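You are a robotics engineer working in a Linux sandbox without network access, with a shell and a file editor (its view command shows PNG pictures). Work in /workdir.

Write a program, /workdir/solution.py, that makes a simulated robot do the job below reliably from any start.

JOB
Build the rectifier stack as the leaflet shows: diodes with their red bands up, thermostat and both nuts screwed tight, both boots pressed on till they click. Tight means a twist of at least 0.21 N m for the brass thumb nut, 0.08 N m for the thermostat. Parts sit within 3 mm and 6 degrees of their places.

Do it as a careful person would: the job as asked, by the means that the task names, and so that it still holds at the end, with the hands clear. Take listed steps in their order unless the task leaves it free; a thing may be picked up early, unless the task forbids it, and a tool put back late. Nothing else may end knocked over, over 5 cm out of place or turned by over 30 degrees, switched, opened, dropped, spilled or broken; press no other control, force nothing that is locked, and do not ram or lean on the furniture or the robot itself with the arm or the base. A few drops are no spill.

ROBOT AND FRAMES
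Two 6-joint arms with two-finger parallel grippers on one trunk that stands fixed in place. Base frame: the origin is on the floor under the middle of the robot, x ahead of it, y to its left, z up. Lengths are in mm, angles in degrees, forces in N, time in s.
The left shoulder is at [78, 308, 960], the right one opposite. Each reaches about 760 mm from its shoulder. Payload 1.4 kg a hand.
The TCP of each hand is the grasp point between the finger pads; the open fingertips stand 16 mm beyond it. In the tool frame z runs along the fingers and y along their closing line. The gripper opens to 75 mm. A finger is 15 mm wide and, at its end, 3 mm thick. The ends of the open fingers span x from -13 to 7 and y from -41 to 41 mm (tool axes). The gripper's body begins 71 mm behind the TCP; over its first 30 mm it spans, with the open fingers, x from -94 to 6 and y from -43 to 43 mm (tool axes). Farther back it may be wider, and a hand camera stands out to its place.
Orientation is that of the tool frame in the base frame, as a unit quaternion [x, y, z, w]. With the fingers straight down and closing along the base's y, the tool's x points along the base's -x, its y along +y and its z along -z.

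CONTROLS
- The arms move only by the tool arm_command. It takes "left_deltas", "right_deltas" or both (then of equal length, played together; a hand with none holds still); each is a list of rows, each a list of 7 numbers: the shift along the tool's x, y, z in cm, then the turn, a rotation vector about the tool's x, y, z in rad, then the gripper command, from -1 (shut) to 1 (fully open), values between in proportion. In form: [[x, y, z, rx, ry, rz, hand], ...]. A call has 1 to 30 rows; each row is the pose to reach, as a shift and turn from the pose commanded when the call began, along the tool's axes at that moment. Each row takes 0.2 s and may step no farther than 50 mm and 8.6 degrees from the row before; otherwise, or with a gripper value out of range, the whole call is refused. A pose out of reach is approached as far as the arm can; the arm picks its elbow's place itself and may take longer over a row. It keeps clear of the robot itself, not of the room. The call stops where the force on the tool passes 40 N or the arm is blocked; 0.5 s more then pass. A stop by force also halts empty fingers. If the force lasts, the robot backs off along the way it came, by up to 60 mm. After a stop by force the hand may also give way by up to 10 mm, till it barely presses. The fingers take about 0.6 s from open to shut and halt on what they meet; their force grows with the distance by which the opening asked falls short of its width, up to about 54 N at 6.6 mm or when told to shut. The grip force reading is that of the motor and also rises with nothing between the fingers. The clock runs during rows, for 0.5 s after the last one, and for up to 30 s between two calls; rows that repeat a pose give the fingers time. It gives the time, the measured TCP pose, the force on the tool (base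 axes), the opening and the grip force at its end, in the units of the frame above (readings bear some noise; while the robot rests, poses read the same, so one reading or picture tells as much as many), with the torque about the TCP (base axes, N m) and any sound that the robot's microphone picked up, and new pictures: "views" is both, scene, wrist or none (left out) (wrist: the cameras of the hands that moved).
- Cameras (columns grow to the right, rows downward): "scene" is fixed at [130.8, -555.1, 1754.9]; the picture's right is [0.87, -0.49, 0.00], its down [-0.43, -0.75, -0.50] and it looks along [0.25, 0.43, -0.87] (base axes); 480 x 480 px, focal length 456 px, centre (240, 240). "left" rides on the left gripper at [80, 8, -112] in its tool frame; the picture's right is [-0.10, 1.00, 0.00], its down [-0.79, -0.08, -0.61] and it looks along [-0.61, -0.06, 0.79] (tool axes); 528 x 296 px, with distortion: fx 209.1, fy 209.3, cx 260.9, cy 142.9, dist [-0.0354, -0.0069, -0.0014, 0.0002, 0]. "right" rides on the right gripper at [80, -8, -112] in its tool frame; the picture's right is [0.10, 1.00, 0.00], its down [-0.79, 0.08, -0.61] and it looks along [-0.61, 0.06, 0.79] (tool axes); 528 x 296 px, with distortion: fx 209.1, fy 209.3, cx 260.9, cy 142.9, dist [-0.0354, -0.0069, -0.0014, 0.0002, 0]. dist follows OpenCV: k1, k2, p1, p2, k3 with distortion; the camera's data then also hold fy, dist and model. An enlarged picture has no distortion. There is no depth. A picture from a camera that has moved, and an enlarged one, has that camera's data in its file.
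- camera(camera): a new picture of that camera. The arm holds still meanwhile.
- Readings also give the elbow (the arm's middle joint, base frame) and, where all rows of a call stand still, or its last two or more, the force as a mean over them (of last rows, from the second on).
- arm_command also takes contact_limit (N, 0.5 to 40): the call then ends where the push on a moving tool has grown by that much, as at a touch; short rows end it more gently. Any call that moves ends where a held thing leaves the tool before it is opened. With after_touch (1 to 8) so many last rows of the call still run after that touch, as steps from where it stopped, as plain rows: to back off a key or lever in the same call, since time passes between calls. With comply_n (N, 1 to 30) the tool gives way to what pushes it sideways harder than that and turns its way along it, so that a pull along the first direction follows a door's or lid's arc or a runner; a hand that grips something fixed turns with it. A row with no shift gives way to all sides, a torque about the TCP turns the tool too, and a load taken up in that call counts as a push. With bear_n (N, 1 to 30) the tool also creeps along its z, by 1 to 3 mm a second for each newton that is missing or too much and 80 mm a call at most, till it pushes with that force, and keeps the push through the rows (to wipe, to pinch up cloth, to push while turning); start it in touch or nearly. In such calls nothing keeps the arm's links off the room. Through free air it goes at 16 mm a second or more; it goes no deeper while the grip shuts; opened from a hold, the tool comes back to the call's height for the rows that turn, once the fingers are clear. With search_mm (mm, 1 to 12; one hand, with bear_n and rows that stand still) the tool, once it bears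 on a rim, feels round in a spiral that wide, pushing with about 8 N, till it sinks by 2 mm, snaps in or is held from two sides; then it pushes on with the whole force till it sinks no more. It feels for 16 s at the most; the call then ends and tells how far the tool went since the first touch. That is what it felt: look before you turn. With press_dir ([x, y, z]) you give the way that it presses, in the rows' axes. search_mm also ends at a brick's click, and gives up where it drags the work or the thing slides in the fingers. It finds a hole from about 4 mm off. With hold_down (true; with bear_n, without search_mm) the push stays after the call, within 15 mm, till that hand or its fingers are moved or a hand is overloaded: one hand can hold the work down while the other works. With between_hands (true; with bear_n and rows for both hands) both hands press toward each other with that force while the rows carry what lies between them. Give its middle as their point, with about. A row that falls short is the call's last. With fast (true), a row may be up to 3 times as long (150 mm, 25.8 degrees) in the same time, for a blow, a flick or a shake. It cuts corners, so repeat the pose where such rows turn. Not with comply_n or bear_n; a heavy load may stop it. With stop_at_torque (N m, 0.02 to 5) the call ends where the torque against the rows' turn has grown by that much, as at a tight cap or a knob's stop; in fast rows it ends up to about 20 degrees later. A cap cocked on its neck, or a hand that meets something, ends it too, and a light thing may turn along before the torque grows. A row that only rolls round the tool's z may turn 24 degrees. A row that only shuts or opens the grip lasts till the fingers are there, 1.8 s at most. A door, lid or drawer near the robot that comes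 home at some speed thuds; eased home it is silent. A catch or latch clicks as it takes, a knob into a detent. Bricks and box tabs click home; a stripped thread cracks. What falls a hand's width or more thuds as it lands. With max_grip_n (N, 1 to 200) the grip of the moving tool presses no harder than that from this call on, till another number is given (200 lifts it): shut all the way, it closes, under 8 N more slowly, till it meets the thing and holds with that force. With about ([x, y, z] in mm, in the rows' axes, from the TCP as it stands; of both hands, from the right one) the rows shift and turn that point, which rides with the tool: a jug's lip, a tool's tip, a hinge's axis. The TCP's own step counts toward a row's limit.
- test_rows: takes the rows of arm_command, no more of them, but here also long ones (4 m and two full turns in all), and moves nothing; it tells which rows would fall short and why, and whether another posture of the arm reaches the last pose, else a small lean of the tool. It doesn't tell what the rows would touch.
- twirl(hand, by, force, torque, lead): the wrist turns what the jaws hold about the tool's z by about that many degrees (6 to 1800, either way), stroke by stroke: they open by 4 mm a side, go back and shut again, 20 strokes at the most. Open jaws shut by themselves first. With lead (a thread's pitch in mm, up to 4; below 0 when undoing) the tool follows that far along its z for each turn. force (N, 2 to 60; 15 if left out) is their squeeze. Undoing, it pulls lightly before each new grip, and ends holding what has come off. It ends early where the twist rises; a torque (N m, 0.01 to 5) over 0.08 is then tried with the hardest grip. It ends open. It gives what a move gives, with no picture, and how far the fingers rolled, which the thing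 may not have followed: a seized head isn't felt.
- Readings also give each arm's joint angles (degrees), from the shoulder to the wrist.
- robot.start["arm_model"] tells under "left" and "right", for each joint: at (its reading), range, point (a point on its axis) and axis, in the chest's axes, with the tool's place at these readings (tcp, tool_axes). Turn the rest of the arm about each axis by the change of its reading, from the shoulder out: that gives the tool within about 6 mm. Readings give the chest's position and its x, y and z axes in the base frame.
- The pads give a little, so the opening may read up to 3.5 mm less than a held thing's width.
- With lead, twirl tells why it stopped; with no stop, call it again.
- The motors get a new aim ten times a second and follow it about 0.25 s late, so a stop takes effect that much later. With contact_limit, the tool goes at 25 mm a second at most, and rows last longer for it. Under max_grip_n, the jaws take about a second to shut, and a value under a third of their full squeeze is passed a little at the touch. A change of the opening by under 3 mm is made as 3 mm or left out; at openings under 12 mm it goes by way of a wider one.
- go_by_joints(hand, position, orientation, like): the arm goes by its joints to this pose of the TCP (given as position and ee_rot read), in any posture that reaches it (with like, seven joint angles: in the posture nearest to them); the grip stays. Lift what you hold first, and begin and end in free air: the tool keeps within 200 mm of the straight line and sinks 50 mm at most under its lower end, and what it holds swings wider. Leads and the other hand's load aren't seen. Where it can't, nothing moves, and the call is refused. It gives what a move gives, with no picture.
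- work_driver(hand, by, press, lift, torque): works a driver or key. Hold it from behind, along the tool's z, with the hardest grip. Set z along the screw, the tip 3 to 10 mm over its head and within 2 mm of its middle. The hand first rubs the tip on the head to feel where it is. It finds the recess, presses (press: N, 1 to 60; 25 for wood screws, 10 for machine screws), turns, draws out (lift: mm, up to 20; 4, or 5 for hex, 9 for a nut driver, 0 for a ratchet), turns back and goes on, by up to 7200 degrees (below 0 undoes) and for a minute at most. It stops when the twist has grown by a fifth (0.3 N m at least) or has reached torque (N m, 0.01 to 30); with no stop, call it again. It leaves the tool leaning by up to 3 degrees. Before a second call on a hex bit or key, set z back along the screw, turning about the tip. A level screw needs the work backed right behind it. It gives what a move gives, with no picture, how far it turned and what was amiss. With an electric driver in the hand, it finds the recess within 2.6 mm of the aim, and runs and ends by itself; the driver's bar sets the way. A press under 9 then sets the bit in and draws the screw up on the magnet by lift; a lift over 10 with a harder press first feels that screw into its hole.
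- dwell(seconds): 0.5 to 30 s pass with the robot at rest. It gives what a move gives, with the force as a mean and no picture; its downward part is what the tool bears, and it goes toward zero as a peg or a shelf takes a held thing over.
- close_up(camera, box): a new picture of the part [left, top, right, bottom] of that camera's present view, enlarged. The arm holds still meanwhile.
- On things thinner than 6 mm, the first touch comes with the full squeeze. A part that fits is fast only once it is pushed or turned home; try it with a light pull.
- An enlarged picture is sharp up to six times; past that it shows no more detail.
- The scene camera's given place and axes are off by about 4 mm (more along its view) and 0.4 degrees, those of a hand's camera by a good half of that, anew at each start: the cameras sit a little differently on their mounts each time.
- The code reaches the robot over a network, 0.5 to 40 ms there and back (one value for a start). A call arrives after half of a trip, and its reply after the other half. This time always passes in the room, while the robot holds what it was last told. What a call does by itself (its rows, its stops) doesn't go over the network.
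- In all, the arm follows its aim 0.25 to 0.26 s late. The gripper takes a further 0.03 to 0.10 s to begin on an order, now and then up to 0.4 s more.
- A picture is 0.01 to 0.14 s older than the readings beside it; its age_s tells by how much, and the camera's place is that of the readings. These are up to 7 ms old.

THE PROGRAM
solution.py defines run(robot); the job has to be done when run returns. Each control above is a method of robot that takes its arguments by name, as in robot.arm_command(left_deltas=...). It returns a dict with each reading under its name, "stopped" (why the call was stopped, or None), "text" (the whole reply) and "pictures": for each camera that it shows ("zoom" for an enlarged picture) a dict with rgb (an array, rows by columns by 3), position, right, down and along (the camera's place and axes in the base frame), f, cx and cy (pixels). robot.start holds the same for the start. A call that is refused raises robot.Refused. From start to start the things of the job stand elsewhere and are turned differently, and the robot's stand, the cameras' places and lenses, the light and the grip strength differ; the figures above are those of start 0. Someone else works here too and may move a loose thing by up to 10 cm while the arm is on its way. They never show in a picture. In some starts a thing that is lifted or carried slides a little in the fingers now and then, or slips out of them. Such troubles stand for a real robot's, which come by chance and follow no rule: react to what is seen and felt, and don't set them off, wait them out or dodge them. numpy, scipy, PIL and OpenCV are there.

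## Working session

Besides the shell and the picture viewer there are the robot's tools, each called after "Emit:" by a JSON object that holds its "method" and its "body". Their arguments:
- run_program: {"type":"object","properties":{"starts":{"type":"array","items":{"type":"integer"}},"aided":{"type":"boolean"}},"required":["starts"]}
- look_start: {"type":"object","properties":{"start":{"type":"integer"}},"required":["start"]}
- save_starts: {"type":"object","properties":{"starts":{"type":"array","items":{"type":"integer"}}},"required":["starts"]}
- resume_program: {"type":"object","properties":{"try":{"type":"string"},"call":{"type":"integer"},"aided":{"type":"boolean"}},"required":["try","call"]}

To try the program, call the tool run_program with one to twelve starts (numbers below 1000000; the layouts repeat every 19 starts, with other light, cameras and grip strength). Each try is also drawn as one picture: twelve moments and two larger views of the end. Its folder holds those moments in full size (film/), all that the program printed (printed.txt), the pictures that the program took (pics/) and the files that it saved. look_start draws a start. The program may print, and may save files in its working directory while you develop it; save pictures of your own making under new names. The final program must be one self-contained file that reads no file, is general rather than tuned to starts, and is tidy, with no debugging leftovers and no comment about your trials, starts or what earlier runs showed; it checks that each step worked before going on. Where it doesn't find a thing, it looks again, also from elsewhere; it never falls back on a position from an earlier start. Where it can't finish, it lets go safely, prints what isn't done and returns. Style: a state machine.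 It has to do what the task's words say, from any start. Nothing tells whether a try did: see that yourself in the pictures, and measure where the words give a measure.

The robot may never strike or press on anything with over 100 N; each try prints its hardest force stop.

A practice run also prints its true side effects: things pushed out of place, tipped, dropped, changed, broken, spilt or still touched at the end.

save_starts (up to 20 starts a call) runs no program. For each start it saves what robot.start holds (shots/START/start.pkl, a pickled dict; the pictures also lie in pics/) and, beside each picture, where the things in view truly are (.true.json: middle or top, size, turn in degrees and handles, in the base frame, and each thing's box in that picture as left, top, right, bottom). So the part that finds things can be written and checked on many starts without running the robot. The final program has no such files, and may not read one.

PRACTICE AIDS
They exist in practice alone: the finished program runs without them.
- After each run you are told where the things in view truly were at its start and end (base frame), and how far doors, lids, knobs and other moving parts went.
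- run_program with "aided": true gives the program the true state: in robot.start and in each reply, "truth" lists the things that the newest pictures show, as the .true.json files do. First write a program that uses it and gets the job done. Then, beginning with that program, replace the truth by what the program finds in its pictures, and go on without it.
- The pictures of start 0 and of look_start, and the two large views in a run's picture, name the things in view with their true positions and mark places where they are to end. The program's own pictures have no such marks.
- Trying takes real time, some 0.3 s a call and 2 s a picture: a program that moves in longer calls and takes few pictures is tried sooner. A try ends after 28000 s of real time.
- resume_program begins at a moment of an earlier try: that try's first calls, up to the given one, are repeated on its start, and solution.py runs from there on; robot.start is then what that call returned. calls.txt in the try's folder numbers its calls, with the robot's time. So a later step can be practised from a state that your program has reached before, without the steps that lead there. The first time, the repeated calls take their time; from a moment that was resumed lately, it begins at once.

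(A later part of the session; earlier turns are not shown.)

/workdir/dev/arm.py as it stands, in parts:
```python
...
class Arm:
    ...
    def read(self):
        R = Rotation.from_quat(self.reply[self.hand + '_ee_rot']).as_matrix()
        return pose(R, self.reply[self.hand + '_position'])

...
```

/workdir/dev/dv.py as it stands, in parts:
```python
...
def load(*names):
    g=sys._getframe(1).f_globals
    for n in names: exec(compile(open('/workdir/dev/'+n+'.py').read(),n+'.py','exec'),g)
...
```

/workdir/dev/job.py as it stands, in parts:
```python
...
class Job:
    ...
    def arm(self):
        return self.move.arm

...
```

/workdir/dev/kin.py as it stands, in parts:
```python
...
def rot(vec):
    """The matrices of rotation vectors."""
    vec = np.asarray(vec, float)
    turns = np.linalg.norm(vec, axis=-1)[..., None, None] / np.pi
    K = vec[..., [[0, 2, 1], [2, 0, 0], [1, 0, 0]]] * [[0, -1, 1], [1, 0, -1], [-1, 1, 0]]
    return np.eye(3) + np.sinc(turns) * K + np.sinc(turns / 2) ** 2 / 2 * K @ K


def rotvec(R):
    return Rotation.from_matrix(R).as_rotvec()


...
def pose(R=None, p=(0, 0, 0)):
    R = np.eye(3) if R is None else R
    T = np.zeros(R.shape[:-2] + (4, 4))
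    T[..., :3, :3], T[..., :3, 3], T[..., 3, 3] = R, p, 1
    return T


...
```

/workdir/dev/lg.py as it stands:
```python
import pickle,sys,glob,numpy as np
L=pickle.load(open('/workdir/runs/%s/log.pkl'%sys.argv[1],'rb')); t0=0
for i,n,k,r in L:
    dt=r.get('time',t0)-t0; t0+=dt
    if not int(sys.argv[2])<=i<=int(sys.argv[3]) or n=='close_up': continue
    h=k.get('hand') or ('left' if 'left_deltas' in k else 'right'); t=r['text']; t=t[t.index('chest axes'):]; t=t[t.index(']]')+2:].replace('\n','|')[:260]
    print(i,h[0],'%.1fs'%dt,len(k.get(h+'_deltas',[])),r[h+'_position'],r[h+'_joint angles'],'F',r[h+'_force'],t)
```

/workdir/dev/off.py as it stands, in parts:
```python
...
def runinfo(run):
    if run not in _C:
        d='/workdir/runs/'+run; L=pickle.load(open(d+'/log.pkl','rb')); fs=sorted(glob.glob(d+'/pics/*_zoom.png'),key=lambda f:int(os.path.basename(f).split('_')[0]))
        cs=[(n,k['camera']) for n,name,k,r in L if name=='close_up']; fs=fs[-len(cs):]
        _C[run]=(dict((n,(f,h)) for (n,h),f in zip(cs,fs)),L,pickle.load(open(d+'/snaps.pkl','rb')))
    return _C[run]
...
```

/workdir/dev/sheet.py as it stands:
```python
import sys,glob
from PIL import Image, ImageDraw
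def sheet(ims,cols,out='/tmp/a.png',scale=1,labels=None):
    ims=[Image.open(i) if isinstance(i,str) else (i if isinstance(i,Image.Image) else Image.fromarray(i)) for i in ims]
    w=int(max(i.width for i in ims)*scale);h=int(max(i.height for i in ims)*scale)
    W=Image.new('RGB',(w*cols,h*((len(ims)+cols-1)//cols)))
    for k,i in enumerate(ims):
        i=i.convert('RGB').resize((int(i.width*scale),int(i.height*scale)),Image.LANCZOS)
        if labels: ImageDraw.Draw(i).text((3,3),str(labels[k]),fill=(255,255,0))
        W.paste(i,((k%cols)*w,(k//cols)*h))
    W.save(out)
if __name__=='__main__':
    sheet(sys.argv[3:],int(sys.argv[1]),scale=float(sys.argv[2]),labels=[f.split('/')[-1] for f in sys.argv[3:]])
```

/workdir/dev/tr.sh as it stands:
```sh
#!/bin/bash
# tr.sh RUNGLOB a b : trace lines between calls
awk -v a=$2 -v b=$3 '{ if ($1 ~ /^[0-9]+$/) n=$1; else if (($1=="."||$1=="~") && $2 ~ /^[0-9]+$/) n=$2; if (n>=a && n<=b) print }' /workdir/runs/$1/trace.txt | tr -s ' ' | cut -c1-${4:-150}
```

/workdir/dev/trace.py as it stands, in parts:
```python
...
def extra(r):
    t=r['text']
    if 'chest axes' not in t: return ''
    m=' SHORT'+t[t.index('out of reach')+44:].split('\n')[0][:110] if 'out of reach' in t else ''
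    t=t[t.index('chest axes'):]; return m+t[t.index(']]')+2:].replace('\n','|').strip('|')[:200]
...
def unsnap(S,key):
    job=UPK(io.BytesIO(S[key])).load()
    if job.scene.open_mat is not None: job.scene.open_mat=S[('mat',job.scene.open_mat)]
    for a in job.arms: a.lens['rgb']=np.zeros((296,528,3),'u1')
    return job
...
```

```bash
cd /workdir/runs/033_start77; ls o058* o064* o065*; python3 ../../dev/sheet.py 2 0.62 o0581_look_in_hand.jpg o0645_look_in_hand.jpg o0588_verify.jpg o0652_verify.jpg; cd ../../dev; ./tr.sh '033*77' 647 652 170; ./tr.sh '033*79' 1159 1200 170 | grep -v "rise\|grip "
```

```text
o0581_look_at_base.jpg
o0581_look_in_hand.jpg
o0588_look_at_base.jpg
o0588_verify.jpg
o0642_look_in_hand.jpg
o0645_look_at_base.jpg
o0645_look_in_hand.jpg
o0652_look_at_base.jpg
o0652_verify.jpg
o0659_look_at.jpg
 . 647 r insert z 850.0 lag [5.0 -3.8 -0.56] [-0.30 -0.60 -0.30] F [5 4 5] tq 0.04 gap 22.6 
647 LOWER washer
 . 648 r lower z 847.8 lag [4.7 -4.2 3.4] [0.00 -0.80 -0.40] F [3 2 11] tq 0.00 gap 22.6 
 . 649 r grip z 847.9 lag [4.8 -4.7 3.5] [0.00 -0.80 -0.40] F [2 3 0] tq 0.01 gap 32.6 
 . 650 r rise z 870.8 lag [4.8 -2.8 -3.6] [-0.10 -0.40 -0.20] F [-3 -4 -1] tq 0.04 gap 32.6 
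650 VERIFY washer
 ~ 652 look_at_base 0.77/0.78 n95 d [-1.7 1.7 -0.12] r [-0.17 0.01 0.38]
 ~ 652 verify 0.17/0.21 n75 d [-0.84 1.2 -1.5] r [0.04 -0.52 0.00]
 ~ 652 verify 0.24/0.28 n119 d [-2.9 0.14 -3.6] r [-7.3 -2.8 0.00]
 CHECK 0.17 0.35 [1.4 -0.57 -1.5] -1.5 0.52
652 SEARCH washer
 at [479 11 728] 0.75
 ~ 1159 look_at_base 0.74/0.75 n177 d [0.03 0.48 0.74] r [0.28 -0.08 -0.11]
 ~ 1159 verify 0.85/0.85 n72 d [0.23 -0.03 -0.26] r [-0.31 0.19 0.00]
 CHECK 0.85 0.84 [-0.10 0.21 -0.26] -0.26 0.37
1159 CHOOSE_PART 
1159 PLAN washer
 move build right lean 19 w 24 cost 1.4 from [563 -404 740] r 513 to [457 58 821]
1159 INSPECT washer
 ~ 1161 look_at 0.85/0.85 n52 d [-0.32 1.6 -0.99] r [0.06 0.60 -0.09]
1161 PLAN washer
 move build right lean 18 w 24 cost 3.0 from [563 -403 739] r 513 to [457 58 821]
1161 INSPECT washer
 ~ 1163 look_at 0.72/0.72 n57 d [0.14 -1.5 -0.54] r [-0.20 -0.21 0.47]
1163 GRASP washer
 . 1164 r grasp z 756.6 lag [-1.2 -1.4 -2.4] [-0.20 0.20 0.20] F [-1 0 1] tq -0.03 gap 36.6 
 . 1165 r grasp z 750.5 lag [-0.34 -1.6 -3.9] [-0.20 0.30 0.20] F [-8 1 1] tq 0.00 gap 36.6 
1167 CARRY washer
 ~ 1168 look_in_hand 0.86/0.86 n103 d [-0.57 0.13 -0.04] r [-0.90 0.19 0.35]
1169 ALIGN washer
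 ~ 1171 look_at_base 0.88/0.88 n72 d [1.4 0.42 -0.96] r [-0.13 0.20 -0.09]
 ~ 1171 look_in_hand 0.83/0.83 n97 d [-0.01 -0.02 0.03] r [-0.07 0.17 0.02]
1171 INSERT washer
 . 1172 r hover z 851.7 lag [-2.0 -0.67 -4.3] [-0.70 -0.00 -0.10] F [2 2 1] tq -0.05 gap 22.8 
 . 1173 r insert z 843.3 lag [-1.0 -0.81 -5.5] [-0.30 -0.10 -0.00] F [1 2 1] tq -0.01 gap 22.8 
1173 LOWER washer
 . 1174 r lower z 837.2 lag [-0.24 -1.1 -3.3] [-0.20 0.10 -0.10] F [-6 -5 1] tq 0.00 gap 22.8 
 . 1175 r lower z 835.6 lag [-0.66 -1.0 0.85] [-0.20 -0.00 -0.10] F [3 3 11] tq -0.02 gap 22.8 
1177 VERIFY washer
 ~ 1179 look_at_base 0.87/0.87 n113 d [-0.23 -0.07 0.20] r [0.05 0.13 -0.00]
 ~ 1179 verify 0.72/0.72 n71 d [0.30 -0.12 -0.47] r [-0.03 -0.05 0.00]
 CHECK 0.72 0.81 [-0.07 0.32 -0.47] -0.47 0.05
1179 CHOOSE_PART 
1179 PLAN washer
 move build right lean 24 w 24 cost 3.3 from [613 -397 741] r 561 to [350 -103 821]
1179 INSPECT washer
 ~ 1181 look_at 0.73/0.75 n110 d [1.5 2.4 -1.5] r [0.48 1.0 -1.5]
1181 PLAN washer
 move build right lean 23 w 24 cost 3.4 from [615 -395 739] r 562 to [350 -103 821]
1181 INSPECT washer
 ~ 1183 look_at 0.76/0.77 n73 d [0.73 0.02 -0.41] r [0.43 -0.23 -1.2]
1183 GRASP washer
 . 1184 r grasp z 758.1 lag [-0.11 -1.3 -1.6] [-0.20 -0.00 0.30] F [1 0 1] tq -0.03 gap 35.7 
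 . 1185 r grasp z 752.5 lag [0.01 -0.38 -2.2] [-0.20 -0.10 0.60] F [2 -1 0] tq 0.03 gap 35.7 
1187 CARRY washer
 ~ 1188 look_in_hand 0.84/0.86 n103 d [0.43 -0.02 -0.31] r [-2.7 -2.4 1.2]
1189 ALIGN washer
 ~ 1191 look_at_base 0.71/0.71 n151 d [-1.5 -0.77 -0.00] r [0.03 -0.16 0.22]
 ~ 1191 look_in_hand 0.84/0.84 n96 d [0.37 0.02 -0.53] r [-0.08 0.41 0.03]
1191 INSERT washer
 . 1192 r hover z 852.5 lag [-1.3 -2.0 -6.3] [-0.20 0.40 0.10] F [4 2 -2] tq -0.02 gap 22.8 
 . 1193 r insert z 849.9 lag [-1.4 -2.0 -2.0] [-0.30 0.30 0.00] F [-2 -1 8] tq -0.01 gap 22.8 
1193 LOWER washer
 . 1194 r lower z 844.5 lag [1.7 -0.26 -3.0] [0.00 -0.20 0.10] F [0 0 1] tq 0.01 gap 22.8 
 . 1195 r lower z 838.8 lag [1.0 0.39 -2.5] [0.20 -0.30 0.10] F [1 0 1] tq 0.04 gap 22.8 
1197 VERIFY washer
 ~ 1199 look_at_base 0.69/0.70 n167 d [1.3 0.09 0.52] r [0.21 -0.06 -0.11]
 ~ 1199 verify 0.84/0.85 n62 d [0.48 0.59 -0.36] r [-0.27 0.21 0.00]
 CHECK 0.84 0.76 [-0.75 0.08 -0.36] -0.36 0.34
1199 CHOOSE_PART 
1199 PLAN nut
 move build right lean 19 w 28.8 cost 0.52 from [447 -265 731] r 388 to [457 58 824]
1199 INSPECT nut
```

View /tmp/a.png

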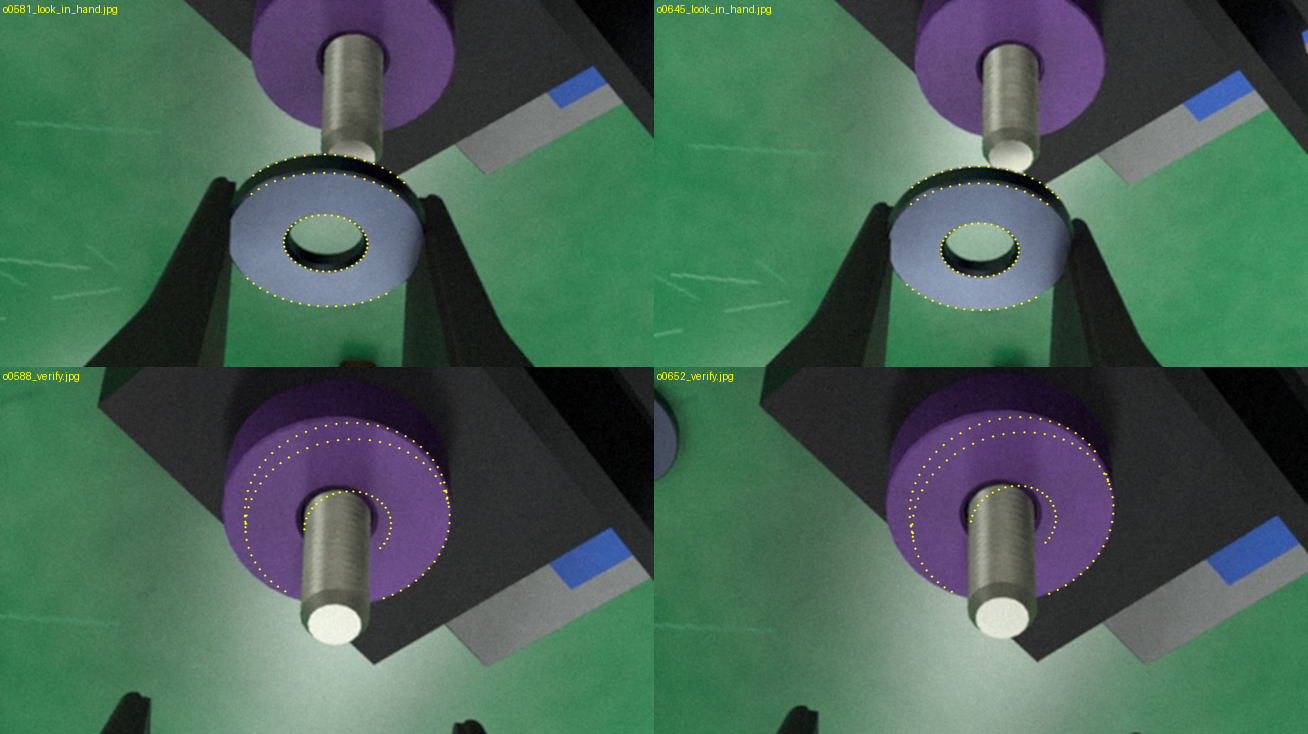

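```bash
cd /workdir/dev; grep -E "^ +\. ([0-9]+ r (grasp|hover)|anchor)|SHORT|stopped" ../runs/033_start77/trace.txt | tr -s ' ' | cut -c1-150 | awk '{k=$4; if (k!=last || $2=="anchor" || /SHORT|stopped/) print; last=k}' | head -70; sed -n 64,143p hand.py
```

```text
 . 106 r grasp z 752.2 lag [1.2 -1.1 -0.37] [-0.10 0.20 -0.30] F [-3 -1 0] tq -0.03 gap 36.2 
 . 155 l screw z 799.1 lag [-0.50 -4.1 0.64] [-4.7 2.5 124.3] F [0 1 1] tq -0.08 gap 20.7 stopped in row 4 (left hand): the torque grew by the amount 
 . anchor 159 was [0.37 0.31 -1.8] now [0.00 0.10 -0.10] 
 . 188 r grasp z 766.5 lag [4.3 -3.7 -0.72] [-0.30 -0.20 -0.10] F [1 0 0] tq 0.03 gap 27.5 
 . 202 r hover z 874.5 lag [2.5 -4.3 -4.9] [-0.50 0.00 0.10] F [-1 -2 0] tq 0.01 gap 13.1 
 . 405 r grasp z 754.1 lag [4.0 -4.8 -2.6] [-0.40 -0.10 -0.00] F [0 -1 1] tq -0.02 gap 64.4 
 . 414 r hover z 863.0 lag [3.6 -4.5 -6.4] [-0.60 0.30 -0.30] F [-4 -7 -6] tq 0.01 gap 49.6 
 . 549 r grasp z 750.1 lag [3.3 -4.2 -2.5] [-0.40 0.10 -0.40] F [4 2 -1] tq -0.03 gap 39.8 
 . 557 r hover z 859.1 lag [5.2 -3.6 -4.2] [-0.30 -0.20 -0.20] F [-4 -8 -2] tq -0.05 gap 26.5 
 . 574 r grasp z 758.5 lag [3.5 -3.9 0.92] [-0.20 -0.00 -0.40] F [0 1 2] tq 0.02 gap 36.6 
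 . 582 r hover z 853.1 lag [3.0 -3.2 -4.1] [-0.10 -0.20 -0.20] F [1 2 1] tq -0.01 gap 22.6 
 . 638 r grasp z 758.4 lag [3.1 -4.2 -0.58] [-0.30 -0.50 -0.20] F [0 0 1] tq 0.00 gap 36.0 
 . 646 r hover z 852.1 lag [4.9 -3.7 -5.1] [-0.40 -0.20 -0.40] F [6 6 0] tq -0.01 gap 22.6 
class ArmModel:
    """Where the camera and the fingers truly are for a pose that the motors read.

    The unknowns are six joint offsets, the sag of four joints under their load,
    the pose of the arm's foot and the pose of the camera on its mount.
    """

    USUAL = np.r_[np.zeros(6), 0.04, 0.05, 0.35, 0.8, 0, 0, 0, 0, -0.9, 0, np.zeros(6)]
    DOUBT = np.r_[0.8, 0.8, 0.8, 2.2, 2, 2.2, 0.05, 0.2, 0.4, 0.3, 5, 4, 4, 0.5, 0.7, 0.5, 2.5, 2.5, 3, 0.25, 0.25, 0.25]
    MASSES = np.array([0.0, 1.4, 1.0, 0.47, 0.4, 0.9])

    def __init__(self, hand):
        self.hand = hand
        self.x = self.USUAL.copy()
        self.mount = camera_mount(hand)
        self.fingers = inv(self.mount)

    def loads(self, q):
        """Gravity's torque on each joint (N m)."""
        p, axes, T = map(np.array, arm_chain(self.hand, q))
        middles = np.array([p[1], (p[1] + p[2]) / 2, (p[2] + p[3]) / 2, p[4], p[5], apply(T, [-44, 0, -90])])
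        mass = np.cumsum(self.MASSES[::-1])[::-1, None]
        lever = np.cumsum((self.MASSES[:, None] * middles)[::-1], 0)[::-1] - mass * p
        return 0.00981 * (axes[:, 1] * lever[:, 0] - axes[:, 0] * lever[:, 1])

    def bend(self, q):
        return np.radians(self.x[:6] + np.r_[0, self.x[6:10], 0] * self.loads(q))

    def foot(self):
        return twist(np.eye(4), np.r_[self.x[10:13], np.radians(self.x[13:16])], arm_base(self.hand))

    def lens(self):
        return self.mount @ pose(rot(np.radians(self.x[19:22])), self.x[16:19])

    def camera(self, read):
        """The true pose of the camera for a tool pose as read."""
        q = solve_arm(self.hand, read)[0]
        return self.foot() @ arm_chain(self.hand, q + self.bend(q))[2] @ self.lens()

    def tool(self, read):
        return self.camera(read) @ self.fingers

    def flange(self, tool):
        """The poses to solve the arm for, to have the fingers truly at `tool`."""
        return inv(self.foot()) @ tool @ inv(self.lens() @ self.fingers)

    def command(self, tool):
        """The pose to command, to have the fingers truly at `tool`."""
        q = solve_arm(self.hand, self.flange(tool))[0]
        return arm_chain(self.hand, q - self.bend(q - self.bend(q)))[2]

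    def nodded(self, tool, degrees):
        """A tool pose with the wrist bent down farther."""
        q = solve_arm(self.hand, self.command(tool))[0]
        return self.tool(arm_chain(self.hand, q + np.radians([0, 0, 0, degrees, 0, 0]))[2])

    def slack(self, tool, opening=FULL_GAP):
        """Room left to the limits of the arm and to the robot's body at true tool poses (mm or degrees)."""
        q, spare = solve_arm(self.hand, self.flange(tool))
        q = q - np.radians(self.x[:6])
        q_room = np.degrees(np.minimum(q - JOINT_LOW, JOINT_HIGH - q))
        elbow = np.degrees(q[..., 2] - FOREARM_BEND) + min(self.x[2], 0) - 6
        body = body_room(arm_chain(self.hand, q)[2], opening) - 3
        return np.min([elbow, q_room.min(-1), np.where(spare > 0, np.inf, spare - 6), body], 0)

    def sensitivity(self, read, point):
        """How a point that rides with the camera shifts and turns with each unknown."""
        q = solve_arm(self.hand, read)[0]
        p, axes, T = map(np.array, arm_chain(self.hand, q + self.bend(q)))
        camera = T @ self.lens()

        def turns(axis, origin):
            return np.radians(np.c_[np.cross(axis, point - origin), axis])

        joints = turns(axes, p)
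        return np.vstack([joints, (joints * self.loads(q)[:, None])[1:5],
                          np.eye(3, 6), turns(np.eye(3), arm_base(self.hand)),
                          np.c_[camera[:3, :3].T, np.zeros((3, 3))], turns(camera[:3, :3].T, camera[:3, 3])]).T
```

```bash
cd /workdir/dev; cat > /tmp/d.py <<'E'
import pickle,sys,numpy as np
exec(open('/workdir/dev/off.py').read())
run=sys.argv[1]; hand=sys.argv[2]; a,b=int(sys.argv[3]),int(sys.argv[4])
P,L,S=runinfo(run)
ks=[k for k in S if k[0]!='mat' and k[0]<=a]; job=unsnap(S,ks[-1]); arm=[x for x in job.arms if x.hand==hand][0]; C=arm.commanded
for n,name,k,r in L:
    if n<=ks[-1][0] or n>b: continue
    if name=='arm_command' and hand+'_deltas' in k:
        row=k[hand+'_deltas'][-1]; C=C@pose(rot(np.array(row[3:6])),np.array(row[:3])*10)
        R=pose(Rotation.from_quat(r[hand+'_ee_rot']).as_matrix(),r[hand+'_position'])
        print(n,len(k[hand+'_deltas']),C[:3,3].round(),(R[:3,3]-C[:3,3]).round(1),np.degrees(rotvec(R[:3,:3]@C[:3,:3].T)).round(1),r['stopped'],extra(r)[:150],{a:b for a,b in k.items() if 'deltas' not in a})
E
python3 /tmp/d.py 033_start77 right 100 192; python3 lg.py 033_start77 112 113 | cut -c1-600 | head -30
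```

```text
104 30 [516.  62. 792.] [-0.9  1.7  0.6] [ 0.1 -0.1  0. ] None  {}
106 7 [519.  63. 760.] [ 1.2 -1.1 -0.4] [-0.1  0.2 -0.3] None  {}
107 2 [518.  64. 755.] [ 0.4  0.2 -0.4] [-0.1  0.1 -0.2] None  {}
108 3 [518.  64. 755.] [ 0.4 -0.1 -0.6] [ 0.1 -0.1 -0.3] None  {'max_grip_n': 30}
109 7 [518.  64. 786.] [ 0.8 -0.1 -2.1] [-0.1  0.1 -0.2] None  {}
111 27 [517.  35. 787.] [ 0.6 -0.5  0.3] [-0.4 -0.2  0.2] None  {}
113 6 [517.  36. 762.] [ 1.5 -1.3  1.1] [-0.5 -0.3  0.2] None  {}
114 6 [516.  36. 755.] [1.3 0.2 5.1] [ 0.2  0.2 -0.3] None  {}
115 3 [516.  36. 755.] [1.9 0.1 6.1] [ 0.3  0.2 -0.4] None  {}
116 7 [516.  36. 794.] [ 1.4 -0.3 -0.8] [-0.  -0.   0.1] None  {}
118 29 [ 144. -556. 1001.] [ 2.2 -2.6 -1.7] [-0.2 -0.2 -0.2] None  {}
186 30 [721. -78. 809.] [ 2.7 -6.1 -1.9] [-0.2 -0.1 -0.2] None  {}
188 7 [723. -76. 776.] [ 4.3 -3.7 -0.7] [-0.3 -0.2 -0.1] None  {}
189 2 [722. -75. 771.] [ 2.7 -5.2 -4.9] [-0.5  0.3 -0.1] None  {}
190 3 [722. -75. 771.] [ 2.7 -5.2 -4.6] [-0.5  0.3 -0.1] None  {}
191 7 [721. -76. 809.] [ 2.7 -5.1 -2.8] [-0.3 -0.1 -0. ] None  {}
192 6 [725. -81. 808.] [ 4.7 -4.6 -0.7] [-0.2 -0.4 -0.4] None  {}
113 r 1.9s 6 [518.3, 34.6, 762.7] [22.0, 78.3, 0.0, 43.2, 50.3, 51.1, 99.3] F [0.6, -0.5, -0.5] 
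```

```bash
cd /workdir/dev; python3 - <<'E'
import pickle,numpy as np
L=pickle.load(open('/workdir/runs/033_start77/log.pkl','rb')); last=None
for n,name,k,r in L:
    if 117<=n<=186 and 'right_position' in r:
        p=r['right_position']
        if last is None or np.linalg.norm(np.subtract(p,last))>.25: print(n,name,list(k)[:1],p,r['stopped'])
        last=p
E
./tr.sh '033*83' 236 280 170 | grep -v "rise\|grip " | head -60
```

```text
118 arm_command ['right_deltas'] [145.8, -558.4, 998.9] None
186 arm_command ['right_deltas'] [723.6, -83.7, 806.8] None
236 VERIFY sleeve
 ~ 238 look_at_base 0.88/0.88 n182 d [0.25 -0.16 -0.07] r [0.19 -0.07 -0.03]
 ~ 238 verify 0.82/0.82 n99 d [-0.55 -0.37 0.17] r [-0.12 0.11 0.00]
 CHECK 0.82 0.53 [-0.06 -0.66 0.17] 0.17 0.17
238 CHOOSE_PART 
238 PLAN lower bar
 move relay left lean 35 w 50 cost 12.6 from [607 388 741] r 553 to [280 -235 730]
 cpu 11.8
238 INSPECT lower bar
 ~ 241 look_at 0.86/0.86 n206 d [1.9 0.16 0.57] r [-0.46 0.65 0.03]
241 GRASP lower bar
 . 242 l grasp z 756.0 lag [-0.15 1.7 -0.30] [0.40 -0.00 0.20] F [-3 0 1] tq 0.01 gap 63.9 
 . 243 l grasp z 751.7 lag [0.08 2.8 -0.09] [0.40 -0.10 0.10] F [-1 1 0] tq 0.00 gap 63.9 
245 CARRY lower bar
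 ~ 246 look_in_hand 0.86/0.87 n160 d [-1.3 -0.07 1.1] r [-0.02 -0.06 0.08]
246 SET_DOWN lower bar
 ~ 249 look_in_hand 0.86/0.86 n161 d [-0.01 0.03 0.08] r [0.01 -0.02 0.02]
 . 250 l set_down z 750.1 lag [-1.7 12.6 -9.8] [2.6 1.5 0.50] F [-3 4 -3] tq 0.00 gap 49.6 
 . 251 l set_down z 747.9 lag [-1.2 11.5 -7.0] [2.3 1.5 0.30] F [-2 5 -2] tq 0.03 gap 49.6 
 ~ 254 look_at 0.88/0.89 n191 d [1.2 0.50 0.94] r [0.09 0.13 -0.14]
254 PLAN lower bar
 move build right lean 4 w 50 cost 4.3 from [281 -234 731] r 230 to [404 22 775]
254 INSPECT lower bar
 ~ 258 look_at 0.93/0.93 n193 d [-0.46 2.0 -0.28] r [0.21 -0.16 0.15]
258 GRASP lower bar
 . 259 r grasp z 751.7 lag [-0.32 0.11 -0.17] [-0.10 0.20 -0.00] F [0 0 1] tq 0.01 gap 63.9 
 . 260 r grasp z 746.7 lag [-0.11 0.18 -0.43] [-0.20 0.40 -0.10] F [0 -1 2] tq 0.00 gap 63.6 
262 CARRY lower bar
 ~ 263 look_in_hand 0.95/0.95 n142 d [1.2 0.01 0.02] r [-0.14 0.02 -0.23]
 TROUBLE a part slipped out of the fingers
265 RECOVER lower bar
 . anchor 268 was [0.55 -1.4 0.55] now [0.10 0.00 -0.40] 
268 SEARCH lower bar
 at [404 -6 775] 0.77
273 PLAN lower bar
 move build right lean 44 w 50 cost 15.9 from [404 -6 775] r 452 to [404 22 775]
 cpu 11.4
273 INSPECT lower bar
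 ~ 275 look_at 0.84/0.84 n188 d [-0.93 0.59 0.22] r [0.18 0.21 -0.07]
275 PLAN lower bar
 cpu 12.6
275 SURVEY 
```

```bash
cd /workdir/dev; ./tr.sh '033*83' 275 436 190 | grep -v "rise\|cpu" | head -60; cd ../runs/033_start83; ls o04[01]*; python3 ../../dev/sheet.py 2 0.62 o0275_look_at.jpg o0410_look_at.jpg o0412_look_at.jpg film/*10*.png 2>/dev/null; ls film | head -20
```

```text
 ~ 275 look_at 0.84/0.84 n188 d [-0.93 0.59 0.22] r [0.18 0.21 -0.07]
275 PLAN lower bar
275 SURVEY 
 ~ 316 look_at_base 0.67/0.68 n384 d [-0.34 0.32 0.37] r [0.05 0.24 -0.23]
 found lowerh[404,22]0.00 sleeve[464,-54]0.67 thermo[362,-11]0.66 sleeve[344,99]0.64 washer[452,-427]0.00 upperh[749,440]0.78 locato[677,52]0.77 upperb[556,-320]0.75 diode[309,559]0.85 nut[5
316 SITE_BASE 
 base [404 22 730] -52.0 None
316 CHOOSE_PART 
316 PLAN lower bar
316 SURVEY 
 ~ 356 look_at_base 0.71/0.71 n442 d [0.62 -0.16 0.01] r [0.06 -0.06 0.11]
 found lowerh[405,22]0.00 sleeve[465,-54]0.67 thermo[363,-11]0.66 sleeve[345,98]0.64 washer[452,-427]0.00 locato[676,53]0.80 upperb[557,-320]0.76 upperh[748,440]0.74 diode[297,158]0.87 nut[5
356 SITE_BASE 
 base [405 22 730] -51.9 None
356 CHOOSE_PART 
356 PLAN lower bar
 move build right lean 40 w 50 cost 13.0 from [404 -8 776] r 451 to [405 22 775]
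356 INSPECT lower bar
 ~ 359 look_at 0.86/0.87 n198 d [-0.56 2.1 -1.2] r [0.47 -0.99 -0.16]
359 PLAN lower bar
 move build right lean 45 w 50 cost 16.4 from [403 -6 775] r 452 to [405 22 775]
359 INSPECT lower bar
360 GRASP lower bar
 . 361 r grasp z 800.0 lag [-1.7 0.33 4.1] [0.50 0.70 -0.10] F [0 -1 6] tq 0.06 gap 63.9 
 . 362 r grasp z 797.0 lag [-0.96 2.0 7.7] [1.4 0.10 0.30] F [-1 0 8] tq -0.05 gap 63.6 
 . 363 r grip z 794.9 lag [1.6 3.3 5.7] [1.7 -0.70 0.50] F [-1 0 5] tq 0.06 gap 63.6 
364 PLAN lower bar
 move build right lean 45 w 50 cost 20.4 from [403 -6 775] r 452 to [405 22 775]
364 INSPECT lower bar
 ~ 366 look_at 0.85/0.86 n184 d [-0.12 0.78 0.95] r [0.01 -0.09 0.00]
366 PLAN lower bar
366 SURVEY 
 ~ 407 look_at_base 0.62/0.62 n438 d [-1.1 0.35 0.90] r [-0.04 0.24 0.02]
 found lowerh[404,22]0.00 sleeve[463,-54]0.67 thermo[362,-10]0.66 sleeve[344,99]0.64 washer[452,-427]0.00 locato[677,53]0.75 upperb[558,-320]0.75 upperh[749,440]0.70 diode[296,159]0.83 nut[6
407 SITE_BASE 
 base [404 22 730] -51.9 None
407 CHOOSE_PART 
407 PLAN lower bar
 move build right lean 39 w 50 cost 13.2 from [403 -7 776] r 450 to [404 22 775]
407 INSPECT lower bar
 ~ 410 look_at 0.86/0.87 n199 d [0.08 1.5 -0.98] r [0.59 -0.48 0.04]
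410 PLAN lower bar
 move build right lean 45 w 50 cost 15.8 from [403 -6 775] r 451 to [404 22 775]
410 INSPECT lower bar
411 GRASP lower bar
 . 412 r grasp z 801.0 lag [-1.8 0.90 4.9] [0.30 0.40 -0.20] F [1 -1 6] tq 0.09 gap 63.9 
 . 413 r grasp z 799.4 lag [-2.8 0.90 9.9] [1.4 1.2 -0.30] F [2 -4 15] tq 0.18 gap 63.9 
 . 414 r grip z 799.4 lag [-2.9 0.90 9.9] [1.4 1.2 -0.30] F [4 -4 14] tq 0.22 gap 63.9 
415 PLAN lower bar
 move build right lean 45 w 50 cost 19.8 from [403 -6 775] r 451 to [404 22 775]
415 INSPECT lower bar
 ~ 417 look_at 0.85/0.85 n186 d [-0.03 0.52 0.96] r [0.01 -0.09 0.08]
417 GRASP lower bar
 . 418 r grasp z 800.1 lag [-0.52 0.85 3.3] [0.50 0.20 -0.10] F [0 1 2] tq 0.03 gap 63.9 
 . 419 r grasp z 795.3 lag [0.60 2.7 4.7] [0.70 -0.40 0.30] F [0 0 3] tq 0.02 gap 63.9 
 . 420 r grip z 795.2 lag [0.60 2.7 4.6] [0.70 -0.40 0.30] F [-1 0 3] tq 0.00 gap 63.9 
421 PLAN lower bar
 move build right lean 45 w 50 cost 23.7 from [403 -5 776] r 452 to [404 22 775]
421 INSPECT lower bar
 ~ 423 look_at 0.86/0.86 n190 d [0.43 -0.29 -0.09] r [0.04 -0.03 -0.11]
o0407_look_at_base.jpg
o0410_look_at.jpg
o0417_look_at.jpg
00_0s.png
01_40s.png
02_71s.png
03_110s.png
04_202s.png
05_269s.png
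06_379s.png
07_468s.png
08_656s.png
09_940s.png
10_1065s.png
11_1224s.png
```

View /tmp/a.png

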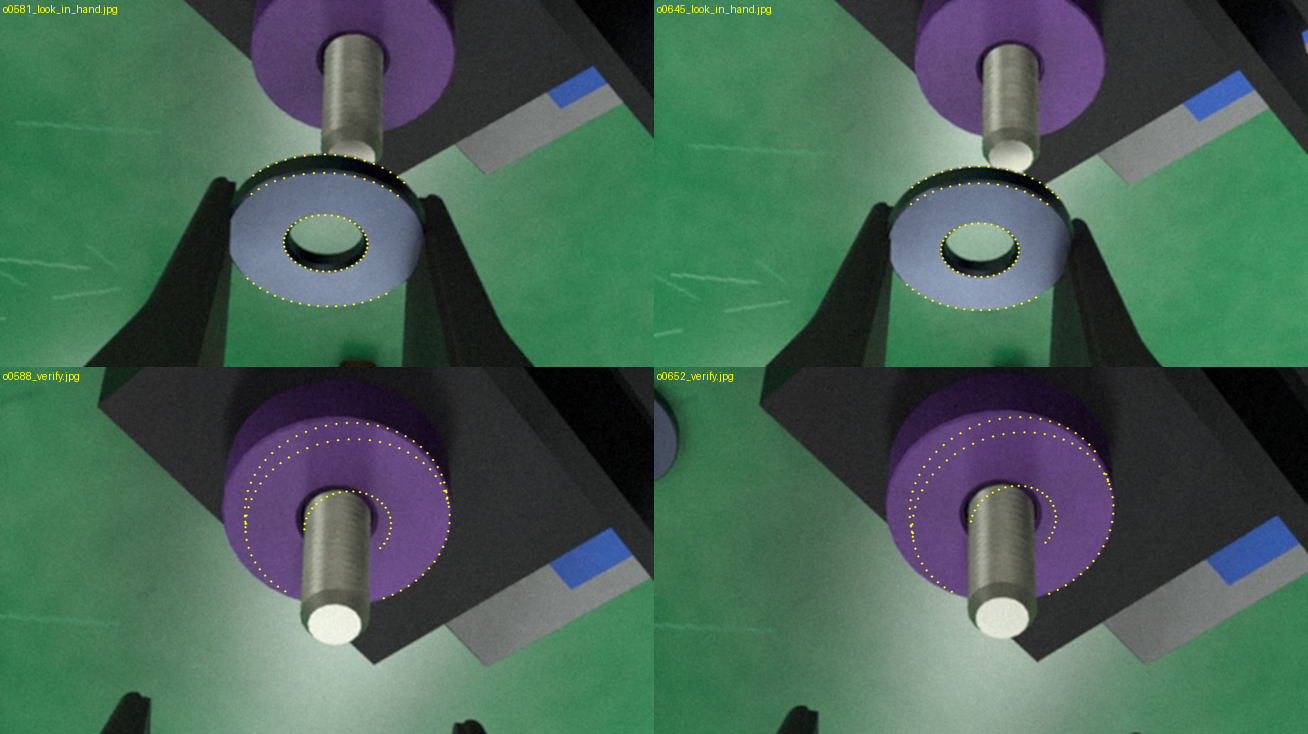

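```bash
cd /workdir/runs/033_start83; python3 ../../dev/sheet.py 2 0.62 o0275_look_at.jpg o0410_look_at.jpg o0417_look_at.jpg film/11_1224s.png
```

```text
(no output)
```

View /tmp/a.png

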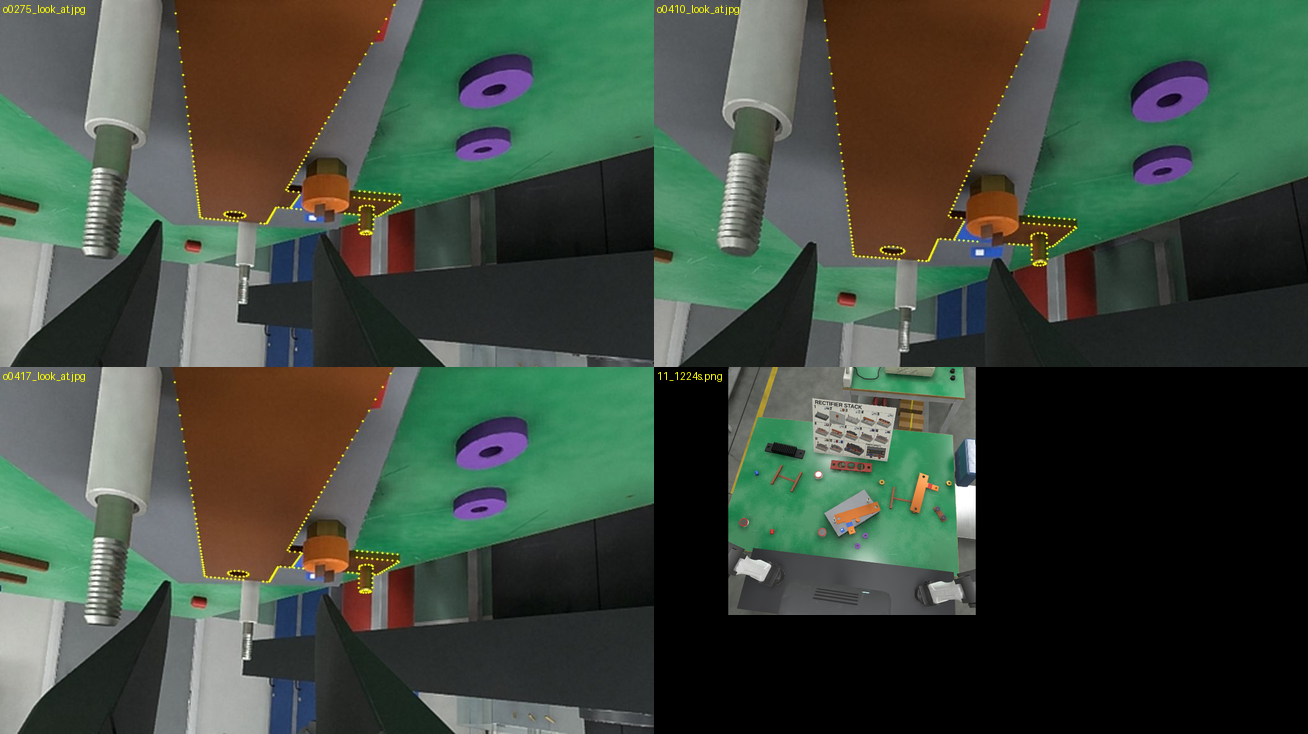

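```bash
cd /workdir/dev; ./tr.sh '033*84' 525 600 150 | grep -v "rise\|cpu\|grip \| hover\| insert" | head -50; ./tr.sh '033*77' 465 526 150 | grep -v "rise\|cpu\|grip " | head -70
```

```text
 ~ 525 look_at_base 0.79/0.79 n139 d [-1.3 0.87 -0.29] r [-0.06 -0.11 0.02]
 ~ 525 verify 0.86/0.86 n189 d [-0.25 0.29 0.00] r [0.15 -0.13 -0.15]
 CHECK 0.86 0.77 [-0.38 0.06 0.00] 0.02 0.20
525 CHOOSE_PART 
525 PLAN upper heat sink
 move relay left lean 32 w 57 cost 12.3 from [676 437 732] r 631 to [405 540 730]
525 INSPECT upper heat sink
 ~ 527 look_at 0.68/0.70 n115 d [5.0 0.81 -1.6] r [0.49 -0.31 0.30]
527 GRASP upper heat sink
 . 528 l grasp z 769.6 lag [0.06 0.67 0.63] [-0.20 -0.10 -0.20] F [-10 -2 1] tq -0.01 gap 71.4 
 . 529 l grasp z 763.8 lag [-0.11 0.40 0.20] [-0.20 0.20 -0.30] F [-5 0 0] tq -0.02 gap 71.4 
531 CARRY upper heat sink
 ~ 532 look_in_hand 0.67/0.72 n143 d [0.24 2.4 2.4] r [2.1 -0.18 -1.3]
532 SET_DOWN upper heat sink
 ~ 534 look_in_hand 0.56/0.83 n82 d [2.5 1.8 5.0] r [9.7 -0.05 -4.6]
 . 535 l set_down z 777.9 lag [-5.9 -3.3 -4.2] [-0.80 1.6 0.00] F [-5 -3 -3] tq -0.05 gap 54.6 
 . 536 l set_down z 772.2 lag [-6.2 -3.3 -4.1] [-0.90 1.6 -0.10] F [0 -1 -2] tq 0.06 gap 54.6 
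 ~ 539 look_at 0.95/0.96 n46 d [-0.20 -1.4 -0.82] r [-1.9 1.7 -0.23]
539 PLAN upper heat sink
 move build left lean 7 w 54 cost 0.08 from [404 538 729] r 419 to [366 87 803]
539 INSPECT upper heat sink
 ~ 541 look_at 0.64/0.71 n65 d [-7.6 -4.4 1.9] r [-2.4 0.62 -1.9]
541 GRASP upper heat sink
 . 542 l grasp z 755.3 lag [-0.01 -0.23 0.43] [0.30 0.10 -0.10] F [-1 -1 1] tq 0.03 gap 67.5 
 . 543 l grasp z 750.0 lag [-0.21 0.18 0.23] [0.20 -0.20 0.10] F [1 -1 1] tq 0.02 gap 67.5 
545 CARRY upper heat sink
 ~ 546 look_in_hand 0.35/0.39 n58 d [-2.5 -1.2 0.21] r [-1.8 4.2 -1.3]
 ~ 546 look_in_hand 0.35/0.37 n77 d [-0.22 2.5 0.16] r [0.67 -3.4 -2.1]
 ~ 546 look_in_hand 0.52/0.59 n84 d [-6.0 -2.1 0.42] r [-11.0 14.4 -0.00]
 ~ 546 look_in_hand 0.59/0.60 n76 d [-1.4 0.75 3.5] r [-1.4 -0.84 -1.1]
547 ALIGN upper heat sink
 ~ 549 look_at_base 0.88/0.90 n28 d [-1.9 -2.2 1.0] r [-0.17 0.07 -0.42]
 ~ 549 look_in_hand 0.61/0.63 n84 d [0.71 -1.1 -0.98] r [0.79 1.4 0.88]
550 ALIGN upper heat sink
 ~ 552 look_at_base 0.07/0.09 n31 d [-2.8 -3.3 -1.4] r [-0.14 0.12 0.06]
 ~ 552 look_at_base 0.61/0.62 n30 d [-8.0 -11.5 0.64] r [-0.01 0.03 5.7]
 ~ 552 look_in_hand 0.65/0.65 n83 d [0.19 -0.77 -0.26] r [0.51 0.26 0.24]
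553 ALIGN upper heat sink
 ~ 555 look_at_base 0.12/0.13 n59 d [-1.5 -2.1 -0.72] r [-0.07 0.11 -0.53]
 ~ 555 look_at_base 0.69/0.70 n46 d [-8.6 -15.5 0.87] r [-0.05 -0.03 7.5]
 ~ 555 look_in_hand 0.67/0.67 n83 d [-0.09 0.09 0.08] r [0.07 0.05 0.02]
556 ALIGN upper heat sink
 ~ 558 look_at_base 0.12/0.16 n30 d [-2.9 -5.6 1.4] r [-0.29 0.14 0.15]
 ~ 558 look_at_base 0.54/0.54 n26 d [-7.2 -16.6 0.05] r [-0.00 0.01 6.5]
 ~ 558 look_in_hand 0.68/0.68 n83 d [-0.00 -0.09 0.10] r [0.01 0.01 0.05]
559 ALIGN upper heat sink
 ~ 561 look_at_base 0.20/0.21 n28 d [-1.3 -3.4 -0.52] r [-0.16 0.04 0.28]
 ~ 561 look_at_base 0.46/0.46 n33 d [-3.8 -13.5 0.04] r [-0.00 0.01 5.3]
 ~ 561 look_in_hand 0.67/0.67 n83 d [-0.00 -0.13 -0.12] r [-0.10 0.00 -0.03]
562 ALIGN upper heat sink
 ~ 465 look_at_base 0.78/0.78 n123 d [0.01 -0.18 0.51] r [-0.20 0.12 -0.03]
 ~ 465 verify 0.70/0.71 n190 d [-0.25 0.36 0.00] r [-0.59 0.11 0.37]
 CHECK 0.70 0.60 [0.40 -0.16 0.01] 0.41 0.60
465 CHOOSE_PART 
465 PLAN upper heat sink
 move relay left lean 27 w 57 cost 7.5 from [632 447 728] r 590 to [405 315 730]
465 INSPECT upper heat sink
 ~ 469 look_at 0.95/0.96 n123 d [-0.46 1.7 2.4] r [-0.05 1.2 0.21]
469 GRASP upper heat sink
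 . 470 l grasp z 771.0 lag [0.74 0.32 0.53] [-0.20 -0.20 -0.10] F [-6 -2 1] tq -0.03 gap 71.1 
 . 471 l grasp z 767.2 lag [2.1 -0.03 2.2] [0.20 -0.30 0.10] F [-6 0 1] tq -0.04 gap 71.1 
473 CARRY upper heat sink
 ~ 474 look_in_hand 0.87/0.90 n87 d [1.1 1.6 2.1] r [1.3 0.23 -0.24]
474 SET_DOWN upper heat sink
 ~ 476 look_in_hand 0.83/0.84 n87 d [0.07 -0.11 0.48] r [0.47 0.18 -0.06]
 . 477 l set_down z 775.1 lag [-0.74 2.9 -0.65] [1.0 0.60 0.20] F [0 0 -4] tq -0.02 gap 55.6 
 . 478 l set_down z 769.1 lag [-1.1 2.3 -0.49] [0.90 0.70 0.30] F [-2 1 3] tq -0.07 gap 55.6 
 ~ 481 look_at 0.98/0.98 n48 d [0.08 0.17 -0.04] r [0.40 0.59 0.22]
481 PLAN upper heat sink
 move build left lean 9 w 54 cost 0.02 from [405 315 730] r 345 to [332 121 803]
481 INSPECT upper heat sink
 ~ 483 look_at 0.83/0.83 n99 d [-0.61 -0.63 0.40] r [-0.47 -0.75 0.37]
483 GRASP upper heat sink
 . 484 l grasp z 755.2 lag [2.0 -0.45 1.5] [-0.10 -0.10 0.00] F [1 0 0] tq -0.02 gap 67.7 
 . 485 l grasp z 749.3 lag [0.13 -0.19 0.86] [0.00 0.10 0.20] F [-2 -1 2] tq -0.03 gap 67.7 
487 CARRY upper heat sink
 ~ 488 look_in_hand 0.75/0.76 n55 d [1.2 0.05 -0.67] r [0.11 -0.35 -0.17]
489 ALIGN upper heat sink
 ~ 491 look_at_base 0.96/0.96 n47 d [0.27 -0.20 0.08] r [-0.04 -0.09 0.00]
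 ~ 491 look_in_hand 0.98/0.98 n57 d [0.01 -0.02 0.07] r [-0.01 -0.00 0.02]
491 INSERT upper heat sink
 . 492 l hover z 859.7 lag [-0.09 1.1 -1.8] [0.10 0.30 0.10] F [5 -2 -6] tq -0.07 gap 53.9 
 . 493 l insert z 854.2 lag [-1.0 0.31 -0.17] [0.20 0.30 0.20] F [1 0 -4] tq 0.00 gap 53.9 
 ~ 494 look_in_hand 0.98/0.98 n57 d [-0.01 -0.07 0.09] r [0.13 0.01 0.01]
 . 495 l hover z 837.7 lag [-0.25 -0.18 0.24] [0.20 0.30 0.20] F [0 -1 -4] tq -0.02 gap 53.9 
495 ALIGN upper heat sink
 ~ 497 look_at_base 0.96/0.96 n58 d [-0.23 -0.34 -0.03] r [-0.13 -0.17 -0.11]
 ~ 497 look_in_hand 0.97/0.97 n57 d [-0.01 0.07 -0.01] r [-0.09 -0.00 -0.02]
497 INSERT upper heat sink
 . 498 l hover z 831.7 lag [0.18 0.90 -1.3] [0.10 0.30 0.30] F [0 0 -4] tq 0.01 gap 53.9 
 . 499 l insert z 829.1 lag [-0.05 1.0 3.8] [0.20 0.30 0.40] F [1 -1 9] tq -0.04 gap 53.9 
 . 500 l hover z 836.3 lag [0.14 1.9 -0.93] [0.00 0.30 0.10] F [4 -3 -5] tq 0.03 gap 53.9 
500 ALIGN upper heat sink
 ~ 502 look_at_base 0.95/0.95 n61 d [0.64 0.97 0.75] r [-0.12 -0.25 0.17]
 ~ 502 look_in_hand 0.98/0.98 n57 d [-0.01 -0.01 0.02] r [0.05 -0.01 0.00]
502 INSERT upper heat sink
 . 503 l hover z 834.2 lag [0.42 1.2 -0.12] [0.00 0.30 -0.10] F [-2 -1 -4] tq 0.03 gap 53.9 
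 . 504 l insert z 828.1 lag [0.12 0.21 2.2] [-0.10 0.20 0.00] F [-1 1 2] tq -0.02 gap 53.9 
 ~ 505 look_in_hand 0.98/0.98 n55 d [-0.03 0.01 0.07] r [0.11 -0.80 0.12]
 . 506 l hover z 836.3 lag [-0.39 0.73 -1.7] [0.10 0.50 0.20] F [0 0 -7] tq 0.00 gap 53.9 
506 ALIGN upper heat sink
 ~ 508 look_at_base 0.95/0.95 n58 d [-0.28 -0.41 0.55] r [-0.13 -0.15 -0.13]
 ~ 508 look_in_hand 0.98/0.98 n55 d [-0.02 0.01 0.00] r [-0.00 -0.05 0.00]
508 INSERT upper heat sink
 . 509 l hover z 833.0 lag [0.11 1.1 -1.3] [0.00 0.40 0.20] F [-2 0 -4] tq 0.00 gap 53.9 
 . 510 l insert z 829.0 lag [1.2 0.47 2.7] [-0.00 0.30 0.10] F [-4 2 1] tq 0.00 gap 53.9 
 . 511 l hover z 836.4 lag [-0.17 0.60 -2.0] [0.20 0.30 0.10] F [0 -1 -6] tq 0.00 gap 53.9 
511 ALIGN upper heat sink
 ~ 513 look_at_base 0.96/0.96 n61 d [-0.33 -0.48 0.43] r [-0.14 -0.17 -0.09]
 ~ 513 look_in_hand 0.97/0.97 n55 d [0.01 0.00 0.02] r [0.04 -0.33 0.04]
513 INSERT upper heat sink
 . 514 l hover z 834.2 lag [0.15 0.51 -0.29] [-0.00 0.20 0.10] F [-4 3 -4] tq 0.04 gap 53.9 
 . 515 l insert z 829.2 lag [0.26 1.5 2.7] [0.10 0.30 0.30] F [2 -2 8] tq 0.01 gap 53.9 
 . 516 l hover z 836.2 lag [0.99 1.3 -2.3] [0.10 0.30 0.30] F [0 0 -5] tq -0.01 gap 53.9 
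516 ALIGN upper heat sink
 ~ 518 look_at_base 0.95/0.95 n62 d [0.65 0.98 0.57] r [-0.10 -0.23 0.25]
 ~ 518 look_in_hand 0.97/0.97 n55 d [0.00 -0.02 0.01] r [0.01 0.01 0.00]
518 INSERT upper heat sink
 . 519 l hover z 835.2 lag [1.3 0.24 0.40] [0.10 0.10 0.10] F [0 0 -4] tq 0.03 gap 53.9 
 . 520 l insert z 825.7 lag [-0.14 1.8 -0.76] [0.20 0.20 0.10] F [-4 2 -4] tq 0.02 gap 53.9 
```

```bash
cd /workdir/runs; python3 ../dev/sheet.py 3 0.42 033_start84/o0527_look_at.jpg 033_start84/o0539_look_at.jpg 033_start84/o0541_look_at.jpg 033_start84/o0549_look_in_hand.jpg 033_start84/o0552_look_in_hand.jpg 033_start77/o0491_look_in_hand.jpg 033_start77/o0483_look_at.jpg 033_start77/o0469_look_at.jpg 033_start77/o0474_look_in_hand.jpg 033_start84/o0549_look_at_base.jpg 033_start77/o0491_look_at_base.jpg; python3 -c "
import cv2; print(cv2.imread('/tmp/a.png').shape)"
```

```text
(992, 2661, 3)
```

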